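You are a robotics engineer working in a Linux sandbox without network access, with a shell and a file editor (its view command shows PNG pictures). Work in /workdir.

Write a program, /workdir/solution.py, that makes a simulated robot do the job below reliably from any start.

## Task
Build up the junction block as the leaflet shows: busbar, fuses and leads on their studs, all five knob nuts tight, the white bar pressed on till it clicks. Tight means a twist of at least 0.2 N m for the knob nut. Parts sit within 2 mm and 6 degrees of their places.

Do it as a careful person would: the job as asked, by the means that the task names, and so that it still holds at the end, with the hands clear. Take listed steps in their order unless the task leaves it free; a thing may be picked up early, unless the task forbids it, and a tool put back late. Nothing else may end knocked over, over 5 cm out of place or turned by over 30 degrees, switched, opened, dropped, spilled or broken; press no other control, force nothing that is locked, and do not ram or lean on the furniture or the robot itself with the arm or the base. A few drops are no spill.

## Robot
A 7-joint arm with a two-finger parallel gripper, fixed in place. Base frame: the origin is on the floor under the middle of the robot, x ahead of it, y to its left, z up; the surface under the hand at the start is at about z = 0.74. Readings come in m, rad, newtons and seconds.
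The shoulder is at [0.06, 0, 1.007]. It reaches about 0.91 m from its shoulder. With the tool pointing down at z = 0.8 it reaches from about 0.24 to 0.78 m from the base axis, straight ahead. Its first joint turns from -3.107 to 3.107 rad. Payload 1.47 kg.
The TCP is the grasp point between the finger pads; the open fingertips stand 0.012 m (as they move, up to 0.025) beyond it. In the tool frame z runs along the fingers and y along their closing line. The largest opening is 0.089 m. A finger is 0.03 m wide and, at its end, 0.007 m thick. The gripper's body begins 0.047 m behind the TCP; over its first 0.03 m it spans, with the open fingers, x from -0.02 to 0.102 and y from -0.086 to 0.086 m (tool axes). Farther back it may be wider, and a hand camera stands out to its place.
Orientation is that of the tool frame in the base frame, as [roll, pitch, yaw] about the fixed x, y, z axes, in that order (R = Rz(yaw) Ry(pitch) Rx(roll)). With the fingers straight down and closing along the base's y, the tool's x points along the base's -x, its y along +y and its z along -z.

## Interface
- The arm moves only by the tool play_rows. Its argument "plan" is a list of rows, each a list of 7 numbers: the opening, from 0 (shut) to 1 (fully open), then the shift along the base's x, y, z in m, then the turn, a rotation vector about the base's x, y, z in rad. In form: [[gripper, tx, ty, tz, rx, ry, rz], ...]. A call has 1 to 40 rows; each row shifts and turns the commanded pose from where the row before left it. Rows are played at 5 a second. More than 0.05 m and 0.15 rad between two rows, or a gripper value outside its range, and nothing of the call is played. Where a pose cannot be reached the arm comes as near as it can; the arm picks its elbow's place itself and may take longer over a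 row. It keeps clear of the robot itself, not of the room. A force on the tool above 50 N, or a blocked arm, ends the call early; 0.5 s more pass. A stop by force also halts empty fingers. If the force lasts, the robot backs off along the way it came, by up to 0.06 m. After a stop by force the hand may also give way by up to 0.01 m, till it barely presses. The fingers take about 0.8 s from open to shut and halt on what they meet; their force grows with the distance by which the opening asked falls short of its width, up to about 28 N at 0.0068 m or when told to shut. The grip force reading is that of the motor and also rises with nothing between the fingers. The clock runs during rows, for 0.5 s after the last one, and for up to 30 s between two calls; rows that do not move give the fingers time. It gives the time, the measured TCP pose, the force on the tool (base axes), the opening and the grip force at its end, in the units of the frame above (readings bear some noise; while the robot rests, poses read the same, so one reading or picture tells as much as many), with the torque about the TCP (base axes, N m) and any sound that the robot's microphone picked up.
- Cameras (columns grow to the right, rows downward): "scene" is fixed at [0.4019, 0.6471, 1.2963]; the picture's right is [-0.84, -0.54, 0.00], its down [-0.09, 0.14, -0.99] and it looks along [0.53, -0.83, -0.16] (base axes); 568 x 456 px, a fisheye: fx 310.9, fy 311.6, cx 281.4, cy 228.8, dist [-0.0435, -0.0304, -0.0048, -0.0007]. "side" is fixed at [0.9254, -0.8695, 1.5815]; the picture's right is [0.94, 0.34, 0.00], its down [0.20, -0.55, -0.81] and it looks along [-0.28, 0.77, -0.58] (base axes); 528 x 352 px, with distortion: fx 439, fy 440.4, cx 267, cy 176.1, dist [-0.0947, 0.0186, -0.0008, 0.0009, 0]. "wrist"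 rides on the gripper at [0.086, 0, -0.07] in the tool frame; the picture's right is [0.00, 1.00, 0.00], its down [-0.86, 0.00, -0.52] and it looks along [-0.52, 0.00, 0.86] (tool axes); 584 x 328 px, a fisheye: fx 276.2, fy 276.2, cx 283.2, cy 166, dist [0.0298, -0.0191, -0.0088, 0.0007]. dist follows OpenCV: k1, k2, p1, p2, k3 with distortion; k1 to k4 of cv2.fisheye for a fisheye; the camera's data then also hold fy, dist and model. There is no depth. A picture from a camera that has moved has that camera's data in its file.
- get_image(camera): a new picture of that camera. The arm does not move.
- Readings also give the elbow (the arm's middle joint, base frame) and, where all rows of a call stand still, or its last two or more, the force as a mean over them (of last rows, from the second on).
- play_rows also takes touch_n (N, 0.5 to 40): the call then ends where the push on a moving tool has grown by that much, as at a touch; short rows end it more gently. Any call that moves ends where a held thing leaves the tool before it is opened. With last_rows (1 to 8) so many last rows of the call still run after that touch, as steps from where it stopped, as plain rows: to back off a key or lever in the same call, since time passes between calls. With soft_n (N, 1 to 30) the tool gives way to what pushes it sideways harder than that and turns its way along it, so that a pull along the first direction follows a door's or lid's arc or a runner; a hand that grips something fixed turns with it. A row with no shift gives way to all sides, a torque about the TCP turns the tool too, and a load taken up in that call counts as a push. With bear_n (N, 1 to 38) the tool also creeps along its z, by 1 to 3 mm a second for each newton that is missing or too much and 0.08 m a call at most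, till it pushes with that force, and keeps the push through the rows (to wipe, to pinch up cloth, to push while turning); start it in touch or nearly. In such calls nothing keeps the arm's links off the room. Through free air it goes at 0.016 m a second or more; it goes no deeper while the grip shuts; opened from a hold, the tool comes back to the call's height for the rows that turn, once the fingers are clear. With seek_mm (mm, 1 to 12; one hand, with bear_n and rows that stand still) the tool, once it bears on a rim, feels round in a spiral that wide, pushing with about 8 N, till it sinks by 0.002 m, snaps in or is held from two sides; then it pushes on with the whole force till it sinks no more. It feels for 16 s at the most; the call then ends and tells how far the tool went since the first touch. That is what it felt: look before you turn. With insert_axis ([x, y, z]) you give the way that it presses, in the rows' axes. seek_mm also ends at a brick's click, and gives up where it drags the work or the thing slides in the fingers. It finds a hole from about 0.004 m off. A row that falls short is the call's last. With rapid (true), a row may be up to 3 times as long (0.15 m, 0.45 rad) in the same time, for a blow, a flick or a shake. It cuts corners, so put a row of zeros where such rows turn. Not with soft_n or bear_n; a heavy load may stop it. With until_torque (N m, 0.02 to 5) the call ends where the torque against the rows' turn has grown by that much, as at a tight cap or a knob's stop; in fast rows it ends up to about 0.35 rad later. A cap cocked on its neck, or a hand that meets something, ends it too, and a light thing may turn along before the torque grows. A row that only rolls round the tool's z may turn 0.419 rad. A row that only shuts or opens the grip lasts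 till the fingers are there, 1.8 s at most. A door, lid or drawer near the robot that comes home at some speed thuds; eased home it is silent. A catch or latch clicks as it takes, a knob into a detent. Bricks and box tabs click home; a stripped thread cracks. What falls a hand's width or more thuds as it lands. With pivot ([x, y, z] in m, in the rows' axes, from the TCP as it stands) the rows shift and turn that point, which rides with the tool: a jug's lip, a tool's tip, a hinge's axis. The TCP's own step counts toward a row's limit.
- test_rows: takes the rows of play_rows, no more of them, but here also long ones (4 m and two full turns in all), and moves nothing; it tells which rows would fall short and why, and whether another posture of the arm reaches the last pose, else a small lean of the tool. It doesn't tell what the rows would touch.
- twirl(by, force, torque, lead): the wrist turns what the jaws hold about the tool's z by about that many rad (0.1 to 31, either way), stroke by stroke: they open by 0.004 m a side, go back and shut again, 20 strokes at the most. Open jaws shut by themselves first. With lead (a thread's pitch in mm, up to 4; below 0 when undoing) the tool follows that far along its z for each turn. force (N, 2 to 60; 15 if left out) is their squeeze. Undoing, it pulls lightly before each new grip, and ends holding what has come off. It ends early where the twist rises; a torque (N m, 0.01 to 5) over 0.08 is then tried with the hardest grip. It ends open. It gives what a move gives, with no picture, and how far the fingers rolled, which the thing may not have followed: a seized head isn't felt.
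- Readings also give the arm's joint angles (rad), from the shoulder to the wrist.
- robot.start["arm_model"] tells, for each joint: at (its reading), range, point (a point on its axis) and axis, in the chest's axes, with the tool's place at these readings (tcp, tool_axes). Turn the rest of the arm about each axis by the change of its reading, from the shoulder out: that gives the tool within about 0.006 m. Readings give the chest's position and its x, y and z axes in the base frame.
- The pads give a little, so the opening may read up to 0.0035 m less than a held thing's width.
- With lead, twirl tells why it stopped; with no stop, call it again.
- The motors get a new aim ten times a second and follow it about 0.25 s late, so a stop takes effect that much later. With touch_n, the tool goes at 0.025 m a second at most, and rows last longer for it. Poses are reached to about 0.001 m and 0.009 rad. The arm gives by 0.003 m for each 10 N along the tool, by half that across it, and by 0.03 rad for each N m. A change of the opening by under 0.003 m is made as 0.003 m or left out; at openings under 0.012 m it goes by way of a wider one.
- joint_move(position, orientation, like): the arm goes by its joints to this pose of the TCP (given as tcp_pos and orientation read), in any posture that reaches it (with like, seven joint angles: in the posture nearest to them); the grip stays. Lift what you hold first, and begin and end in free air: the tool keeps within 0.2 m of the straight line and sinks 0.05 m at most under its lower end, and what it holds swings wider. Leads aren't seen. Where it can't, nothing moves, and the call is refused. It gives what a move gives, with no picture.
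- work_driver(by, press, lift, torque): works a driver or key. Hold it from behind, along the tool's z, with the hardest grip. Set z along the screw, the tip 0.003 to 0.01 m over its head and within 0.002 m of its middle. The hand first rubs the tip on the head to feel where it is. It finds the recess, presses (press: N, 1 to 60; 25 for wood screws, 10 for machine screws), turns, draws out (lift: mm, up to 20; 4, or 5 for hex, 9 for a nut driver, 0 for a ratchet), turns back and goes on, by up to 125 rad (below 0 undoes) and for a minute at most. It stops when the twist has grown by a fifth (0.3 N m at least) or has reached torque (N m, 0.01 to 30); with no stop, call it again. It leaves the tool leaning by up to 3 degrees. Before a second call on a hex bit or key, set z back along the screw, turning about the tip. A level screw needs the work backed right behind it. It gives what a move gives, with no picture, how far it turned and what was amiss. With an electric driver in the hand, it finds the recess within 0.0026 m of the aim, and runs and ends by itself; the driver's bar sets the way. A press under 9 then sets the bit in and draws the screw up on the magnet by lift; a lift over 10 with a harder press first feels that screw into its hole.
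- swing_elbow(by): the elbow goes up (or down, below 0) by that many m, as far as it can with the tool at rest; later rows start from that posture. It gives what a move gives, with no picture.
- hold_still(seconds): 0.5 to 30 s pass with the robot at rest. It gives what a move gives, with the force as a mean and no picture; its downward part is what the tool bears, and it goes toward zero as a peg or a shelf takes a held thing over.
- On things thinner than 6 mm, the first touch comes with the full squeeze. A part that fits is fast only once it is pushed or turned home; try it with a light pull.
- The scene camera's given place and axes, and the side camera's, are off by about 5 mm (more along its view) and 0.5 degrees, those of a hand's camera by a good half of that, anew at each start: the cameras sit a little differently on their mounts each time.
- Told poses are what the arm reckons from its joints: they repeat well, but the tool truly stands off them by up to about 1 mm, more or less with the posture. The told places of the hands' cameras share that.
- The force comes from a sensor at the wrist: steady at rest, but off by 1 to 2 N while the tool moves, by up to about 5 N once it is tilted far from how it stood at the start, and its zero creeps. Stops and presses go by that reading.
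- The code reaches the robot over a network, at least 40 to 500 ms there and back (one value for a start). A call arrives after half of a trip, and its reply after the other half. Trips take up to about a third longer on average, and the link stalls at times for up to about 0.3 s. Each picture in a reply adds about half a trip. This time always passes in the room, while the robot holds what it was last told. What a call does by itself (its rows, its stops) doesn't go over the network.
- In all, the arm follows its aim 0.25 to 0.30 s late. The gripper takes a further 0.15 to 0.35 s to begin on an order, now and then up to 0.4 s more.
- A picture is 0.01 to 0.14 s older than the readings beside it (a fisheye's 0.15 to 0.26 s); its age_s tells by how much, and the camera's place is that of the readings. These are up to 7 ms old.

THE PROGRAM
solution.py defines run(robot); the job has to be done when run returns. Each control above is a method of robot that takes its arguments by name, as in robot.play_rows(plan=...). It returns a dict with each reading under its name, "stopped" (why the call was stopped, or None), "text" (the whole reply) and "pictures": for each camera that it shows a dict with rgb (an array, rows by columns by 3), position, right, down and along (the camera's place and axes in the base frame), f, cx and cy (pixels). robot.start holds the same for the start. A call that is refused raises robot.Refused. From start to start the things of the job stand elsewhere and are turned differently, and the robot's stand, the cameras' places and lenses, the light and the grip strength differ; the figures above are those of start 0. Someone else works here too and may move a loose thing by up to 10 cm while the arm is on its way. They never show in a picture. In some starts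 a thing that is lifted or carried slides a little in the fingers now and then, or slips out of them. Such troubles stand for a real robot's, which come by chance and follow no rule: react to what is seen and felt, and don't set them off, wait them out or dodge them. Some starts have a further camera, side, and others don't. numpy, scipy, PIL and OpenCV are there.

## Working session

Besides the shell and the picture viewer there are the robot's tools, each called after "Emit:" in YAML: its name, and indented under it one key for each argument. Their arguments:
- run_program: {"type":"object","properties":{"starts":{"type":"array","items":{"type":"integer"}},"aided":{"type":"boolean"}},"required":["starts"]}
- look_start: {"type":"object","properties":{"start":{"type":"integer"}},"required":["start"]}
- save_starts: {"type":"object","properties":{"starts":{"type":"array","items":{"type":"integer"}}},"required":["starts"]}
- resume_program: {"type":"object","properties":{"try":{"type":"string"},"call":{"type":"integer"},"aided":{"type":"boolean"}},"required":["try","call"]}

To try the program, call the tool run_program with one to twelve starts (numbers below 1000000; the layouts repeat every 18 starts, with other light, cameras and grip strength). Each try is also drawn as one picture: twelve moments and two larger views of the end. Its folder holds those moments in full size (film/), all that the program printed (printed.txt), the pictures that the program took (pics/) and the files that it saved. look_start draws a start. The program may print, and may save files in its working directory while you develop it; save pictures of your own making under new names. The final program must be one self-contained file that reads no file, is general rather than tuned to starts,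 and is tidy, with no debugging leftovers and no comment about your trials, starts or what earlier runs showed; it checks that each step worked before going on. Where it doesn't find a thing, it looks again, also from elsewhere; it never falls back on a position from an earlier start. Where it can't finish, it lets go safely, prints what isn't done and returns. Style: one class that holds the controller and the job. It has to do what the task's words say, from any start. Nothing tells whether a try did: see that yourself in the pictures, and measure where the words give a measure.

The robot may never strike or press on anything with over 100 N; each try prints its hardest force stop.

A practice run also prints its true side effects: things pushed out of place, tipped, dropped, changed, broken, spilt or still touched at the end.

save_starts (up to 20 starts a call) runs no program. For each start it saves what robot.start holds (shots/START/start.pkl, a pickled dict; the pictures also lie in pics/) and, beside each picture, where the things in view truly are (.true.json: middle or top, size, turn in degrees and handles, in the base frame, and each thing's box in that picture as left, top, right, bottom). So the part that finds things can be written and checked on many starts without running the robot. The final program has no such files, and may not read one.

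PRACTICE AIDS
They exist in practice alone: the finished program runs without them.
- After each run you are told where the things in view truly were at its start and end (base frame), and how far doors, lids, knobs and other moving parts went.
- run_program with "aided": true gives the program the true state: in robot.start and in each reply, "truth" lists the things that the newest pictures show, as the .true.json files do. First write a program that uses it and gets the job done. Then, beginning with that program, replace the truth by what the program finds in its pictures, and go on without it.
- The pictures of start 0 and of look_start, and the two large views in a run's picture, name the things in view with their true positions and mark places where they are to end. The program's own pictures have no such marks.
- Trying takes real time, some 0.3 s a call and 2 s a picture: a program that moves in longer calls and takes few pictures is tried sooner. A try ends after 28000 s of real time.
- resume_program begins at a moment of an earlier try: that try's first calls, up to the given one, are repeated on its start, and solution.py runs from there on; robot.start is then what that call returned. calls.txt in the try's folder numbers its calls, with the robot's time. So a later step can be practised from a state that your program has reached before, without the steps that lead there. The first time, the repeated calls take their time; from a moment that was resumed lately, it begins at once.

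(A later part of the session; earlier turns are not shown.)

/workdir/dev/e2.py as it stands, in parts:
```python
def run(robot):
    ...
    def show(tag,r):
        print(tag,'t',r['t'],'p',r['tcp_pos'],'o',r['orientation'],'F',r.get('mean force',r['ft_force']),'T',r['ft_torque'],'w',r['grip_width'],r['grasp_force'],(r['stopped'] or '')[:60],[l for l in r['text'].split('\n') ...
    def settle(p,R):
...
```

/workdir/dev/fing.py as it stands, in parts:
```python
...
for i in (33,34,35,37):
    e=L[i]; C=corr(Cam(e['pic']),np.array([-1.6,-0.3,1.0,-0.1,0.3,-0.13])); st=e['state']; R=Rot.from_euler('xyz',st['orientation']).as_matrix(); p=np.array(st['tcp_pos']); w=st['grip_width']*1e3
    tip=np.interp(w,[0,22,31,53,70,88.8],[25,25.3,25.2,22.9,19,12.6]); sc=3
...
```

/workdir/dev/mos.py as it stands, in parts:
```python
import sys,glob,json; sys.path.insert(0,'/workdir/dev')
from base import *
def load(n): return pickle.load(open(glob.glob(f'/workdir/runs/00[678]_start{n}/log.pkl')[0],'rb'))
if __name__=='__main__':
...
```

View /workdir/v/a.png

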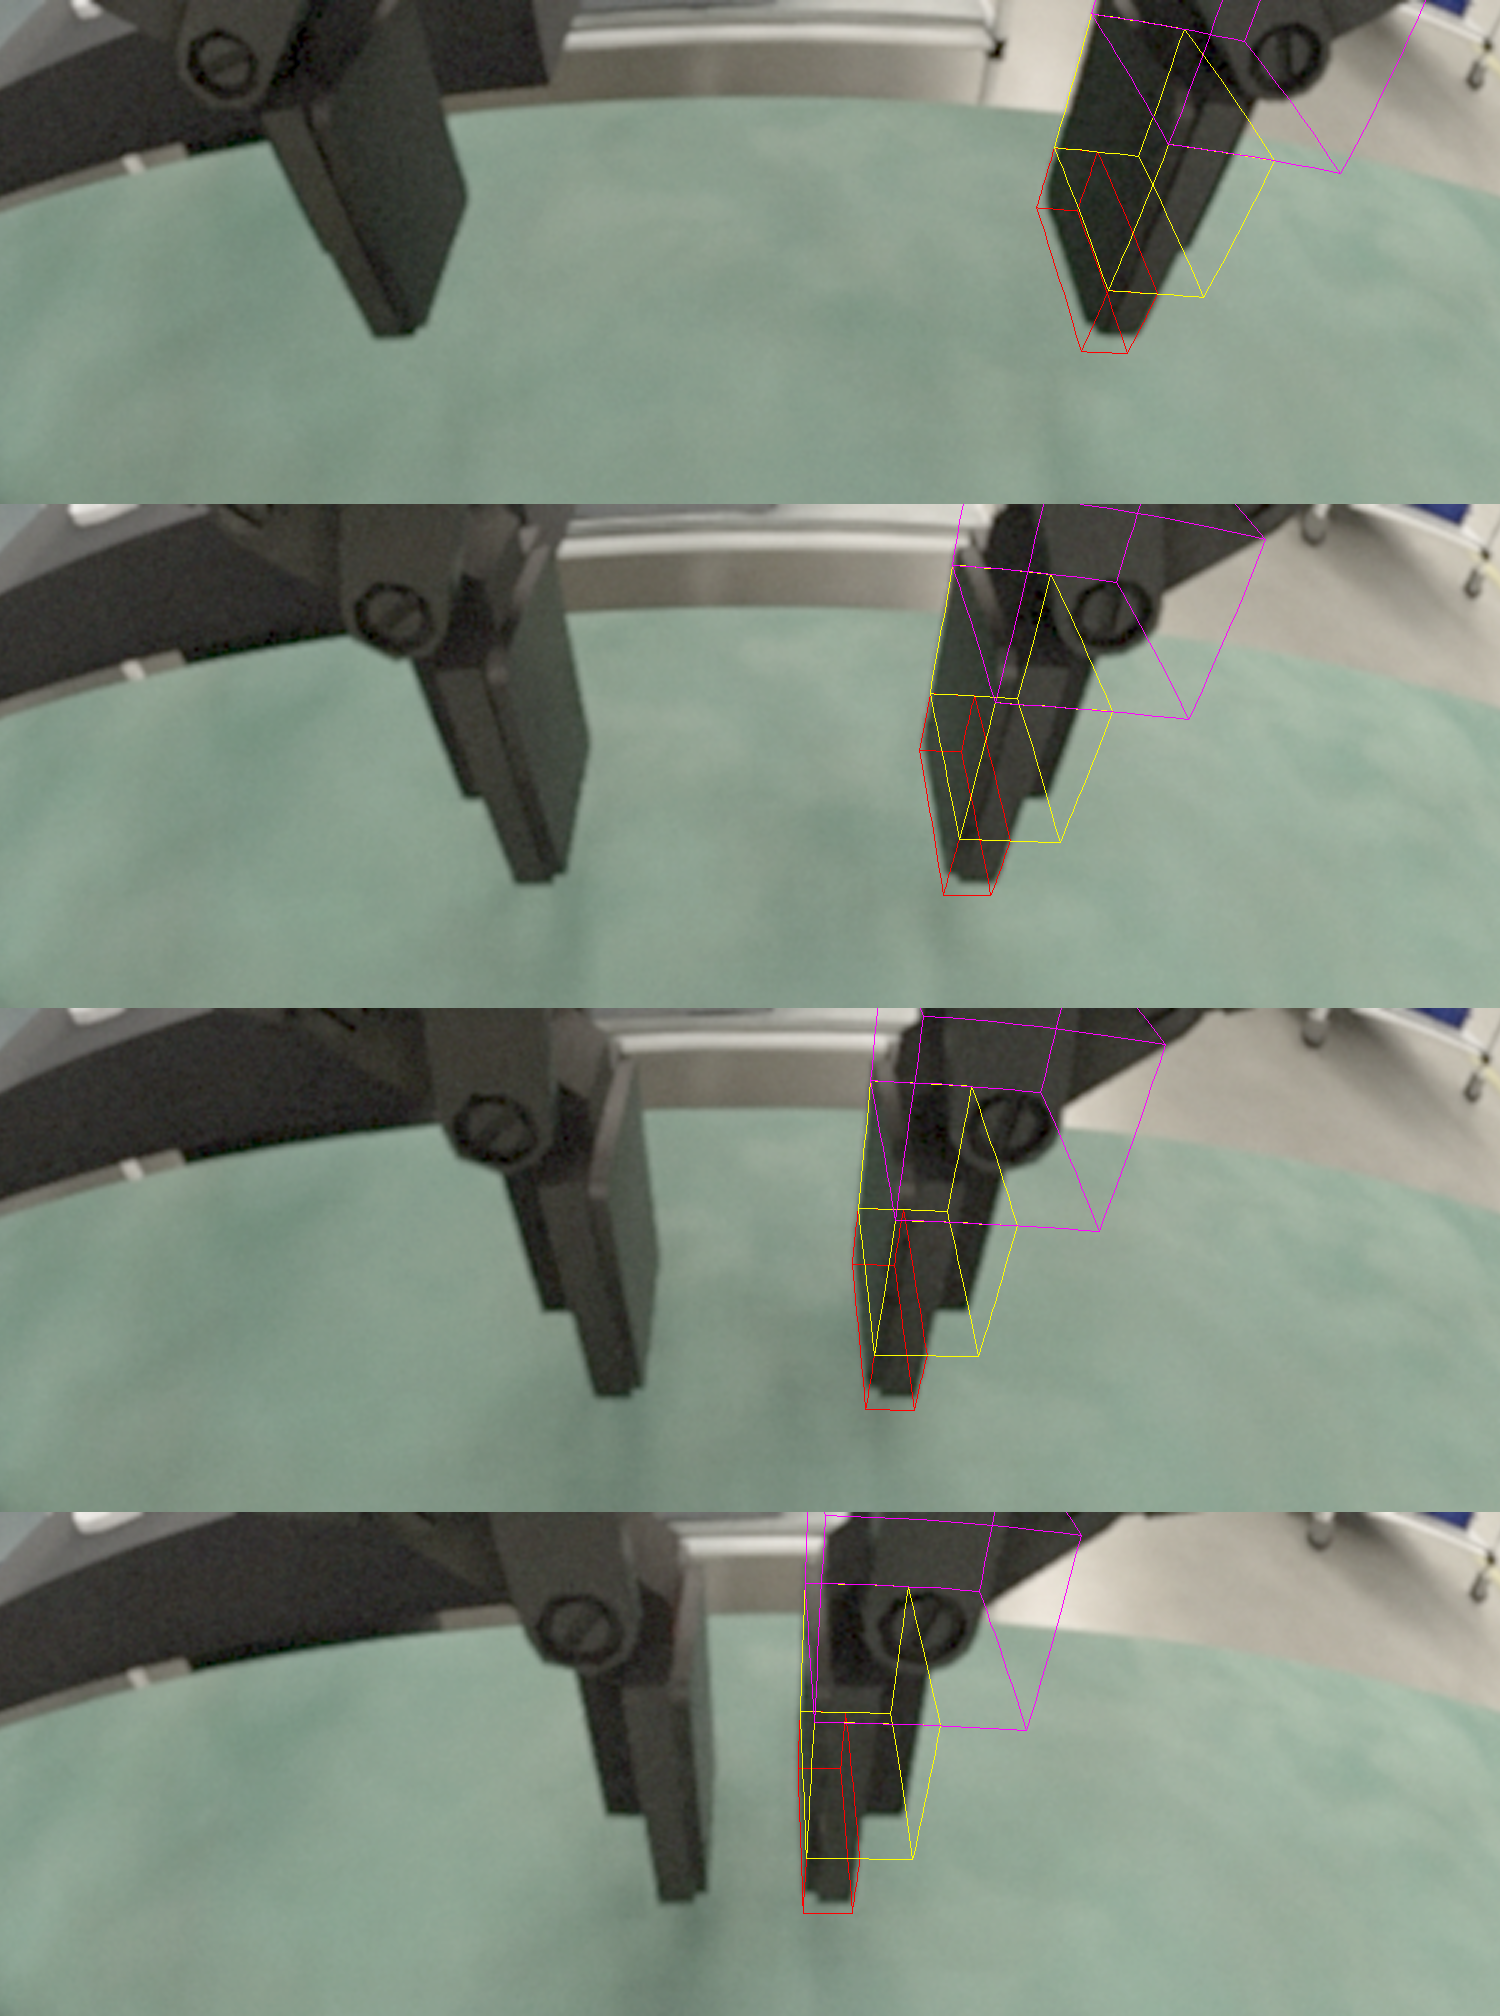

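```bash
mkdir -p /workdir/src && cd /workdir/src && cat > a_geometry.py <<'EOF'
"""Builds up the junction block: busbar, two fuses, three leads, five knob nuts, white bar.

Everything is found with the wrist camera, by comparing its pictures with solid models of the
things on the table. Lengths are in mm, angles in rad, and poses are 4 x 4 matrices.
"""
from itertools import product
from types import SimpleNamespace as Record

import cv2
import numpy as np
from numpy import pi
from numpy.linalg import inv, norm

# ---------------------------------------------------------------------------------------- poses


def shift(x=0.0, y=0.0, z=0.0):
    pose = np.eye(4)
    pose[:3, 3] = x, y, z
    return pose


def turn(x=0.0, y=0.0, z=0.0):
    """The turn by the rotation vector (x, y, z)."""
    pose = np.eye(4)
    pose[:3, :3] = cv2.Rodrigues(np.array([x, y, z], float))[0]
    return pose


def rotation_vector(pose):
    return cv2.Rodrigues(np.ascontiguousarray(pose[:3, :3]))[0].ravel()


def carried(pose, points):
    return np.asarray(points, float) @ pose[:3, :3].T + pose[:3, 3]


def bearing(vector):
    return np.arctan2(vector[1], vector[0])


def wrapped(angle):
    return (angle + pi) % (2 * pi) - pi


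def tilt(pose):
    """The angle between the pose's z axis and the vertical."""
    return np.arccos(np.clip(pose[2, 2], -1, 1))


def hand(heading, pitch=0.0):
    """The tool pointing down with its camera toward heading; pitch swings the fingers that way."""
    return turn(z=heading) @ turn(y=-pitch) @ np.diag([1.0, -1.0, -1.0, 1.0])


# --------------------------------------------------------------------------------------- solids

# How each material may look in a picture that is balanced to make the mat look like MAT.
MAT = (70, 98, 84)
GREYS = [(12, 12, 12), (30, 31, 31), (52, 53, 55), (85, 85, 87), (130, 132, 134), (185, 188, 192),
         (240, 240, 240)]
LOOKS = {
    'mat': [MAT, (40, 58, 49), (105, 135, 120)],
    'black': GREYS[:4],
    'white': GREYS[4:],
    'steel': GREYS[2:],
    'yellow': [(200, 190, 60), (130, 118, 30), (235, 230, 120)],
    'blue': [(43, 70, 155), (25, 40, 90), (90, 120, 190)],
    'red': [(175, 58, 55), (100, 25, 22)],
    'green': [(40, 115, 60), (55, 160, 85)],
    'copper': [(126, 65, 29), (215, 140, 80), (70, 40, 18)],
    'brass': [(150, 115, 45), (66, 50, 20), (130, 118, 30), (70, 40, 18)],
}
MATERIALS = [*LOOKS, 'any']
SAMPLES = sorted({rgb for looks in LOOKS.values() for rgb in looks})
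SAMPLE_USE = np.array([[rgb in looks for looks in LOOKS.values()] for rgb in SAMPLES], np.float32)


def prism(bottom, top, material):
    """The convex solid between two polygons. With the material None it is a hole."""
    bottom, top = np.array(bottom, float), np.array(top, float)
    n = len(bottom)
    i, j = np.arange(n), np.roll(np.arange(n), -1)
    corners = np.vstack([bottom, top])
    normals = np.vstack([np.cross(bottom[j] - bottom, top - bottom)]
                        + [np.cross(end[1] - end[0], end[2] - end[1]) for end in (bottom, top)])
    on_face = np.vstack([bottom, bottom[:1], top[:1]])
    outward = np.sign(((on_face - corners.mean(0)) * normals).sum(1))
    normals *= (outward / norm(normals, axis=1))[:, None]
    return Record(
        corners=corners, material=material,
        planes=np.c_[normals, -(normals * on_face).sum(1)],
        edges=np.vstack([np.c_[i, j], np.c_[i + n, j + n], np.c_[j, j + n]]),
        edge_faces=np.vstack([np.c_[i, np.full(n, n)], np.c_[i, np.full(n, n + 1)], np.c_[i, j]]))


def box(xs, ys, zs, material, inset=(0, 0)):
    """A box whose bottom and top may be drawn in all round."""
    (x0, x1), (y0, y1) = sorted(xs), sorted(ys)
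    return prism(*[[(x0 + c, y0 + c, z), (x1 - c, y0 + c, z), (x1 - c, y1 - c, z),
                    (x0 + c, y1 - c, z)] for z, c in zip(zs, inset)], material)


def bevelled_box(xs, ys, zs, material, bevel):
    return [box(xs, ys, (zs[0], zs[1] - bevel), material),
            box(xs, ys, (zs[1] - bevel, zs[1]), material, (0, bevel))]


def ring(radius, sides):
    angles = np.arange(sides) * 2 * pi / sides
    return radius * np.c_[np.cos(angles), np.sin(angles)]


def post(x, y, zs, radius, material, top_radius=None):
    """An upright cylinder or cone."""
    return prism(*[np.c_[ring(r, 24) + (x, y), np.full(24, z)]
                   for z, r in zip(zs, (radius, top_radius or radius))], material)


def rod(xs, z, radius, material, sides=24):
    """A cylinder along x."""
    return prism(*[np.c_[np.full(sides, x), ring(radius, sides) + (0, z)] for x in xs], material)


def between(a, b, spacing):
    """Evenly spread points on the lines from the points a to the points b."""
    count = int(np.ceil(np.max(norm(b - a, axis=-1)) / spacing))
    return (a + np.multiply.outer((np.arange(count) + 0.5) / count, b - a)).reshape(-1, 3)


def model(solids, spacing=3.0):
    """A shape: its solids, points on their edges for the camera and on their skin for the hand."""
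    marks, skin = [], []
    for solid in solids:
        for (a, b), faces in zip(solid.corners[solid.edges], solid.planes[solid.edge_faces]):
            sharp = faces[0, :3] @ faces[1, :3] < 0.75
            if sharp or solid.material:
                marks += [[*point, *(b - a) / norm(b - a), *faces.ravel(), sharp,
                           solid.material is None] for point in between(a, b, spacing / 2)]
        if solid.material:
            ends = np.split(solid.corners, 2)
            rims = [np.vstack([end, between(end, np.roll(end, 1, 0), spacing)]) for end in ends]
            skin += rims + [between(rim, rim.mean(0), 2 * spacing) for rim in rims]
            skin.append(between(*ends, spacing))
    skin = np.vstack(skin)
    skin = skin[np.unique((skin / spacing * 1.5).round(), axis=0, return_index=True)[1]]
    corners = np.vstack([solid.corners for solid in solids if solid.material])
    low, high = corners.min(0), corners.max(0)
    return Record(solids=solids, marks=np.array(marks), skin=skin, corners=corners, low=low,
                  high=high, middle=(low + high) / 2, radius=norm(high - low) / 2)


# --------------------------------------------------------------------------------------- things

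DECK = 30.0
STUDS = [(0, 55, 40), (0, 0, 40), (0, -55, 40), (-51, 55, 43), (-51, -55, 43)]


def block_model():
    """The origin lies on the table under the middle rear stud; x points away from the cradle."""
    solids = [box((-153.6, 32.6), (-107.7, 107.7), (0, 7.6), 'white'),
              *bevelled_box((-73, 22.6), (-88, 88), (7.6, DECK), 'black', 3),
              box((-144, -73), (-88, 88), (7.6, 20.6), 'black'),
              box((-144, -128), (-88, 88), (20.6, 44.2), 'black')]
    for x, y, seat in STUDS:
        solids += [post(x, y, (DECK, seat), 11, 'black'),
                   post(x, y, (seat, seat + 13.2), 4, 'steel')]
    for side in (1, -1):
        solids += [box((-144, -128), (side * a, side * b), (44.2, 59), 'black')
                   for a, b in ((7.25, 47.75), (62.25, 88))]
        solids += [post(-136, side * 77, (59, 66.2), 3.6, 'steel'),
                   post(-136, side * 77, (66.2, 70), 3.6, 'steel', 2)]
        solids += [post(x, side * 101.5, (7.6, 10.5), 3.5, 'black') for x in (-147, 25.8)]
    return model(solids, 4.0)


def busbar_model():
    return model([box((-67, 67), (-10, 10), (0, 3), 'copper')]
                 + [post(x, 0, (0, 3), 4.5, None) for x in (-55, 0, 55)])


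def fuse_model(colour):
    solids = bevelled_box((-14, 14), (-9.5, 9.5), (0, 13.6), colour, 1.5)
    for side in (1, -1):
        solids += [box((side * 14, side * 20.7), (-7, 7), (3, 4.1), 'steel'),
                   post(side * 25.5, 0, (3, 4.1), 8.5, 'steel'),
                   post(side * 25.5, 0, (3, 4.1), 4.4, None)]
    return model(solids)


def lead_model(colour, length):
    """The origin lies under the middle of the ring; the cable runs along -x."""
    return model([post(0, 0, (0, 2.4), 9, 'steel'), post(0, 0, (0, 2.4), 4.35, None),
                  box((-14, -6.2), (-6.5, 6.5), (0, 2.4), 'steel'),
                  rod((-26, -14), 6.3, 6, 'steel', 6), rod((-48.5, -26), 6.3, 6.5, 'black'),
                  rod((16 - length, -48.5), 6.3, 6.3, colour),
                  rod((5 - length, 16 - length), 6.3, 6.3, 'white'),
                  rod((-length, 5 - length), 6.3, 6.3, colour)])


def nut_model():
    return model([post(0, 0, (0, 2.5), 7.8, 'brass'), post(0, 0, (2.5, 15), 8, 'black'),
                  post(0, 0, (15, 26), 13.45, 'black'),
                  post(0, 0, (26, 27.5), 13.45, 'black', 12)])


def bar_model():
    return model([box((-88, 88), (-8, 8), (0, 14), 'white')]
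                 + [post(x, 0, (0, 14), 3.9, None) for x in (-77, 77)])


def leaflet_model(material):
    """The origin lies in the middle of the foot of the printed face, which leans toward +x."""
    section = [(0, 0), (193, 0), (160, 265)]
    return model([prism(*[[(x, y, z) for x, z in section] for y in (-210, 210)], material)], 8.0)


def finger_boxes(opening):
    """Low and high corners of the boxes that make up the finger on the tool's +y side."""
    tip = np.interp(opening, [31, 53, 70, 89], [TIP, 22.9, 19, 12.6])
    return np.array([[(-half, opening / 2, -47), (half, opening / 2 + thick, tip - back)]
                     for half, thick, back in ((15, 7, 0), (15, 12.5, 13), (19, 22, 36),
                                               (20, 45, 52))])


TIP = 25.3
FULL_OPENING = 88.8
HAND_BOXES = np.array([[(-20, 0, -77), (102, 86, -47)], [(-45, 0, -280), (45, 50, -77)],
                       [(-45, 0, -130), (120, 86, -77)]], float)

SHAPES = {'block': block_model(), 'board': model([box((-100, 100), (-47.5, 47.5), (0, 8), 'white')]),
          'busbar': busbar_model(), 'nut': nut_model(), 'bar': bar_model(),
          **{colour + ' fuse': fuse_model(colour) for colour in ('blue', 'yellow', 'green')},
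          **{colour + ' lead': lead_model(colour, length)
             for colour, length in (('blue', 135), ('yellow', 135), ('red', 186))}}

EOF
cat > b_vision.py <<'EOF'
# --------------------------------------------------------------------------------------- vision


def project(view, points):
    """The pixels of points in a fisheye picture."""
    x, y, z = np.moveaxis(carried(inv(view.camera), points), -1, 0)
    across = np.hypot(x, y) + 1e-9
    angle = np.minimum(np.arctan2(across, z), 1.25)
    scale = angle * np.polyval([*view.dist[::-1], 1], angle * angle) / across
    return np.stack([x * scale, y * scale], -1) * view.focal + view.centre


def in_picture(view, pixels):
    size = np.array(view.image.shape[1::-1])
    return (((pixels > 2) & (pixels < size - 3)).all(-1)
            & (norm((pixels - view.centre) / view.focal, axis=-1) < 1.0))


def sampled(view, pixels):
    return cv2.remap(view.image, pixels.astype(np.float32), None, cv2.INTER_CUBIC)


def material_odds(rgb):
    """For each pixel, how well it goes with each of the MATERIALS, from 0 to 1."""
    def features(colours):
        r, g, b = np.moveaxis(np.log(np.maximum(colours, 0, dtype=np.float32) + 10), -1, 0)
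        return np.stack([r - g, b - g, (r + g + b) * 0.15], -1)

    seen, known = features(rgb), features(np.array(SAMPLES, np.float32))
    nearness = (2 * seen @ known.T - (known * known).sum(1)) / 0.012
    odds = np.exp(nearness - nearness.max(-1, keepdims=True))
    odds = odds @ SAMPLE_USE / odds.sum(-1, keepdims=True)
    return np.dstack([odds, np.ones_like(odds[..., 0])])


def grid(centre, half, step):
    """A level square of cells, on which pictures and models are compared."""
    count = 2 * int(half / step) + 1
    return Record(corner=np.array(centre[:2]) - count // 2 * step, z=centre[2], step=step,
                  count=count)


def paint(area, eye, things, ground=-1):
    """The material that the things show in each cell of the area, as seen from the eye."""
    canvas = np.full((area.count, area.count), ground, np.int16)
    solids = [(carried(thing.pose, solid.corners), solid)
              for thing in things for solid in thing.shape.solids if solid.material]
    ceiling = eye[2] - 10
    for corners, solid in sorted(solids, key=lambda entry: entry[0][:, 2].max()):
        below = corners[:, 2] < ceiling
        if not below.all():
            a, b = np.moveaxis(corners[solid.edges[np.ptp(1 * below[solid.edges], 1) > 0]], 1, 0)
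            corners = np.vstack([corners[below],
                                 a + (b - a) * (ceiling - a[:, 2:]) / (b - a)[:, 2:]])
        if below.any():
            flat = eye[:2] + (corners - eye)[:, :2] * (area.z - eye[2]) / (corners - eye)[:, 2:]
            cells = ((flat - area.corner) / area.step * 16).round().astype(np.int32)
            cv2.fillConvexPoly(canvas, cv2.convexHull(cells), MATERIALS.index(solid.material),
                               shift=4)
    return canvas


def evidence(view, area, known):
    """How much better each material explains each cell than the known things do, how well it
    goes with the cell at all, and how sharply the cell is seen."""
    x, y = np.meshgrid(*(area.corner[:, None] + np.arange(area.count) * area.step))
    points, eye = np.dstack([x, y, np.full_like(x, area.z)]), view.camera[:3, 3]
    pixels = project(view, points)
    odds = material_odds(sampled(view, pixels))
    expected = paint(area, eye, known, MATERIALS.index('any'))
    gain = odds - np.take_along_axis(odds, expected[..., None], 2)
    seen = in_picture(view, pixels) & (paint(area, eye, [view.fingers]) < 0)
    sharpness = seen * (eye[2] - area.z) / norm(points - eye, axis=2) ** 3
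    return gain, odds, sharpness.astype(np.float32)


def mosaic(views, area, known):
    """The evidence of several views, merged."""
    total = weight = 0
    for view in views:
        gain, _, sharpness = evidence(view, area, known)
        total, weight = total + gain * sharpness[..., None], weight + sharpness[..., None]
    return total / np.maximum(weight, 1e-12)


def blobs(area, mask, width):
    """The outlines of the patches of a mask that are at least so wide, the largest first."""
    kernel = np.ones((max(1, round(width / area.step)),) * 2, np.uint8)
    mask = cv2.morphologyEx(mask.astype(np.uint8), cv2.MORPH_OPEN, kernel)
    found = cv2.findContours(mask, cv2.RETR_EXTERNAL, cv2.CHAIN_APPROX_NONE)[0]
    return [(outline[:, 0] * area.step + area.corner).astype(np.float32)
            for outline in sorted(found, key=cv2.contourArea, reverse=True)]


def match(shape, poses, span, step, views, known):
    """Slides the shape, in each of the poses, up to span over the table, and returns the place that
    explains the views best: its pose, its score, the part of its silhouette that is news and the
    part that has the right colour."""
    slack = int(span / step)
    centre = np.mean([carried(pose, shape.middle) for pose in poses], 0)
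    inner = grid(centre, 1.4 * shape.radius + 15, step)
    outer = grid(centre, (inner.count // 2 + slack + 0.5) * step, step)
    layers = []
    for view in views:
        if in_picture(view, project(view, centre)):
            gain, odds, sharpness = evidence(view, outer, known)
            weight = (sharpness > 0) * sharpness.max()
            layers.append((view.camera[:3, 3], gain * weight[..., None], odds, weight))
    results = []
    for pose in poses if layers else []:
        scores, stamps = np.zeros((2 * slack + 1,) * 2), []
        for eye, gain, _, _ in layers:
            stamps.append(paint(inner, eye, [Record(shape=shape, pose=pose)]))
            for material in np.unique(stamps[-1])[1:]:
                stamp = np.uint8(stamps[-1] == material)
                x, y, w, h = cv2.boundingRect(stamp)
                scores += cv2.matchTemplate(
                    gain[y:y + h + 2 * slack, x:x + w + 2 * slack, material].astype(np.float32),
                    np.float32(stamp[y:y + h, x:x + w]), cv2.TM_CCORR)
        row, column = np.unravel_index(scores.argmax(), scores.shape)
        size, right = 1e-12, 0
        for (_, _, odds, weight), stamp in zip(layers, stamps):
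            y, x = np.nonzero(stamp >= 0)
            size += weight[y + row, x + column].sum()
            right += weight[y + row, x + column] @ odds[y + row, x + column, stamp[y, x]]
        results.append(Record(pose=shift((column - slack) * step, (row - slack) * step) @ pose,
                              score=scores.max() * step ** 2, news=scores.max() / size,
                              right=right / size))
    return sorted(results, key=lambda result: -result.score)


def hidden(points, eye, things):
    """Which points the things hide from the eye."""
    def crossing(solid):
        start, slope = local @ solid.planes[:, :3].T + solid.planes[:, 3], ray @ solid.planes[:, :3].T
        reach = -start / np.where(abs(slope) < 1e-9, 1e-9, slope)
        return (np.where(slope < 0, reach, 0).max(1).clip(0),
                np.where(slope >= 0, reach, length[:, None]).min(1))

    result, length = np.zeros(len(points), bool), norm(eye - points, axis=1)
    for thing in things:
        local = carried(inv(thing.pose), points)
        ray = (carried(inv(thing.pose), eye) - local) / length[:, None]
        along = ((thing.shape.middle - local) * ray).sum(1).clip(0)
        if norm(local + ray * along[:, None] - thing.shape.middle, axis=1).min() > thing.shape.radius:
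            continue
        holes = [crossing(solid) for solid in thing.shape.solids if not solid.material]
        for enter, leave in (crossing(solid) for solid in thing.shape.solids if solid.material):
            blocked = leave - enter > 0.2
            for opens, closes in holes:
                blocked &= (opens - enter > 0.2) | (leave - closes > 0.2)
            result |= blocked
    return result


def visible_marks(view, thing, known):
    """The points on the thing's edges that show in the view, and the edges' directions."""
    marks, eye = thing.shape.marks, view.camera[:3, 3]
    first, second = (marks[:, 6:14].reshape(-1, 2, 4) @ (inv(thing.pose) @ [*eye, 1]) > 0).T
    marks = marks[(first != second) | (marks[:, 14] > 0) & (first | (marks[:, 15] > 0))]
    marks = marks[in_picture(view, project(view, carried(thing.pose, marks[:, :3])))]
    if len(marks):
        marks = marks[~hidden(carried(thing.pose, marks[:, :3]), eye, [thing, view.fingers, *known])]
    return marks[:, :6]


def edge_offsets(view, pixels, normals, search):
    """How far along the normals the picture's edges lie from the pixels, and how clear they are."""
    steps = np.arange(-search - 1, search + 1.01, 0.5)
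    lines = pixels[:, None] + steps[:, None] * normals[:, None]
    sideways = normals[:, None, ::-1] * [-1, 1]
    profile = np.mean([sampled(view, lines + side * sideways) for side in (-1, 0, 1)], 0).clip(0)
    slope, light_slope = (norm(p[:, 2:] - p[:, :-2], axis=2) for p in (profile, profile ** 2.2))
    peaks = (slope[:, 1:-1] >= slope[:, :-2]) & (slope[:, 1:-1] > slope[:, 2:])
    merit = peaks * slope[:, 1:-1] * np.exp(-0.7 * (steps[2:-2] / search) ** 2)
    row, best = np.arange(len(pixels)), merit.argmax(1) + 1
    strength = slope[row, best] * (merit.max(1) > 0)
    # Blur acts on light, not on pixel values, so the edge lies where the light changes fastest.
    for _ in range(2):
        best += light_slope[row[:, None], best[:, None] + [-1, 0, 1]].argmax(1) - 1
        best = best.clip(1, slope.shape[1] - 2)
    before, at, after = (light_slope[row, best + k] for k in (-1, 0, 1))
    fraction = 0.25 * (before - after) / np.minimum(before - 2 * at + after, -1e-6)
    return steps[best + 1] + fraction.clip(-0.3, 0.3), np.minimum(strength / 15, 1) * (strength > 4)


def fit_edges(shape, pose, views, known, freedom, mount_freedom=(1e-6,) * 6, searches=(4, 3, 2, 1.5)):
    """Moves the shape till its edges lie on those in the views. The freedoms tell how far it, and
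    the camera on its mount, may be off along and about their own axes. Returns the pose, the
    correction of the mount and the part of the edges that was found."""
    stiffness = 1 / np.r_[freedom, mount_freedom] ** 2
    state, support = np.zeros(12), 0.0
    marks = [visible_marks(view, Record(shape=shape, pose=pose), known) for view in views]
    fitted, mount = pose, np.eye(4)
    for search in searches if any(len(mark) for mark in marks) else []:
        rows = []
        for view, mark in ((v, m) for v, m in zip(views, marks) if len(m)):
            view = Record(**{**vars(view), 'camera': view.camera @ mount})
            points = carried(fitted, mark[:, :3])
            pixels = project(view, points)
            motion = np.stack([project(view, points + 0.1 * axis) - pixels for axis in np.eye(3)], 2)
            normals = np.einsum('nij,nj->ni', motion, mark[:, 3:] @ fitted[:3, :3].T)[:, ::-1] * [-1, 1]
            normals /= norm(normals, axis=1, keepdims=True) + 1e-12
            pull = np.einsum('ni,nij->nj', normals, motion) / 0.1
            lever = [np.c_[sign * pull @ frame[:3, :3],
                           sign * np.cross(points - frame[:3, 3], pull) @ frame[:3, :3]]
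                     for frame, sign in ((fitted, 1), (view.camera, -1))]
            rows.append(np.c_[(*lever, *edge_offsets(view, pixels, normals, search))])
        rows = np.vstack(rows)
        lever, offsets, clarity, change = rows[:, :12], rows[:, 12], rows[:, 13], np.zeros(12)
        for _ in range(6):
            weight = clarity / (1 + ((offsets - lever @ change) / (0.3 * search)) ** 2) ** 2
            change = np.linalg.solve(lever.T @ (lever * weight[:, None]) + np.diag(stiffness),
                                     lever.T @ (weight * offsets) - stiffness * state)
        support = np.mean(clarity * (abs(offsets - lever @ change) < 0.7))
        state += change
        fitted = pose @ shift(*state[:3]) @ turn(*state[3:6])
        mount = shift(*state[6:9]) @ turn(*state[9:])
    return Record(pose=fitted, mount=mount, support=support)


def make_view(picture, tool, opening, balance, mount):
    """A picture with its camera, and the fingers that stand in its way."""
    camera = np.eye(4)
    camera[:3] = np.c_[picture['right'], picture['down'], picture['along'],
                       1000 * np.array(picture['position'])]
    solids = [box(corners[:, 0], side * corners[:, 1], corners[:, 2], 'any')
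              for corners in finger_boxes(opening + 1) for side in (1, -1)]
    fingers = Record(pose=tool, shape=Record(solids=solids, middle=np.zeros(3), radius=150))
    return Record(image=cv2.GaussianBlur(np.float32(picture['rgb']), (0, 0), 0.5) * balance,
                  camera=camera @ mount, fingers=fingers, dist=picture['dist'],
                  focal=np.array([picture['f'], picture['fy']]),
                  centre=np.array([picture['cx'], picture['cy']]))


def colour_balance(views):
    """The gains for red, green and blue that make the mat look like MAT."""
    pixels = np.vstack([view.image[::4, ::4].reshape(-1, 3) for view in views])
    red, green, blue = pixels.T
    greenish = (green > 1.15 * red) & (green > 0.95 * blue) & (green > 35)
    return np.float32(MAT / np.median(pixels[greenish], 0))


EOF
cd /workdir && cat > dev/lib.py <<'EOF'
import sys,glob,json,pickle,time,os
import numpy as np, cv2
np.set_printoptions(precision=2,suppress=True,linewidth=160)
src=''.join(open(f).read() for f in sorted(glob.glob('/workdir/src/[a-y]_*.py')))
open('/workdir/dev/sol.py','w').write(src)
sys.path.insert(0,'/workdir/dev')
from sol import *
import sol
def tool_of(r):
    o=r['orientation']; return shift(*1000*np.array(r['tcp_pos']))@turn(z=o[2])@turn(y=o[1])@turn(x=o[0])
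def log_views(path,idx=None,mount=np.eye(4),bal=None):
    L=pickle.load(open(path,'rb')); L=L if idx is None else [L[i] for i in idx]
    V=[make_view(e['pic'],tool_of(e['state']),e['state']['grip_width']*1e3,np.ones(3,np.float32),mount) for e in L]
    b=colour_balance(V) if bal is None else bal
    for v in V: v.image*=b
    return V,L
def survey(n): return log_views(glob.glob(f'/workdir/runs/00[678]_start{n}/log.pkl')[0])
def truths(n):
    out=[]
    lists=[e['truth'] or [] for e in pickle.load(open(glob.glob(f'/workdir/runs/00[678]_start{n}/log.pkl')[0],'rb'))]
    for l in lists:
        for t in l:
            if not any(o['name']==t['name'] and norm(np.subtract(o['centre'],t['centre']))<.01 for o in out): out.append(t)
    return out
def overlay(view,things,sc=2,crop=True,pad=15,known=(),gamma=.7):
    im=cv2.resize((255*(view.image[:,:,::-1].clip(0,255)/255.)**gamma).astype(np.uint8),None,fx=sc,fy=sc,interpolation=cv2.INTER_CUBIC); al=[]
    for t in things:
        m=visible_marks(view,t,[k for k in known if k is not t])
        if len(m):
            uv=project(view,carried(t.pose,m[:,:3])); al.append(uv)
            for u,v in (uv+.5)*sc-.5: cv2.circle(im,(int(round(u)),int(round(v))),0,(255,0,255),-1)
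    if crop and al:
        uv=np.vstack(al); lo=np.maximum((uv.min(0)-pad)*sc,0).astype(int);hi=((uv.max(0)+pad)*sc).astype(int); im=im[lo[1]:hi[1],lo[0]:hi[0]]
    return np.ascontiguousarray(im[::-1,::-1])
def label(im,s): return cv2.putText(np.ascontiguousarray(im),str(s),(3,16),0,.55,(0,255,255),2)
def tile(ims,name='/workdir/v/a.png',W=1800):
    rows=[[]];w=0
    for im in ims:
        if w+im.shape[1]>W and rows[-1]: rows.append([]);w=0
        rows[-1].append(im[:,:W]);w+=im.shape[1]
    out=[]
    for r in rows:
        h=max(i.shape[0] for i in r);out.append(np.hstack([np.pad(i,((0,h-i.shape[0]),(0,0),(0,0))) for i in r]))
    w=max(r.shape[1] for r in out)
    cv2.imwrite(name,np.vstack([np.pad(r,((0,0),(0,w-r.shape[1]),(0,0))) for r in out]))
PAL=np.array([(60,110,60),(0,0,0),(255,255,255),(150,150,150),(0,255,255),(255,0,0),(0,0,255),(0,255,0),(0,110,220),(255,0,255)],np.uint8)
def classes(im):
    o=material_odds(im)[...,:-1].copy(); o[...,3]*=0; return PAL[o.argmax(2)]
EOF
cat > dev/t5.py <<'EOF'
from lib import *
ims=[]
for n,i in ((18,3),(24,2),(23,2),(34,4),(28,1),(31,2)):
    V,L=survey(n); t=time.time(); c=classes(V[i].image); ims+=[label(V[i].image[::-1,::-1,::-1].clip(0,255).astype(np.uint8),n),c[::-1,::-1]]
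print(time.time()-t)
tile(ims,W=2400)
EOF
cd dev && time python t5.py
```

```text
0.14902853965759277
real	0m2.355s
user	0m2.024s
sys	0m0.189s
```

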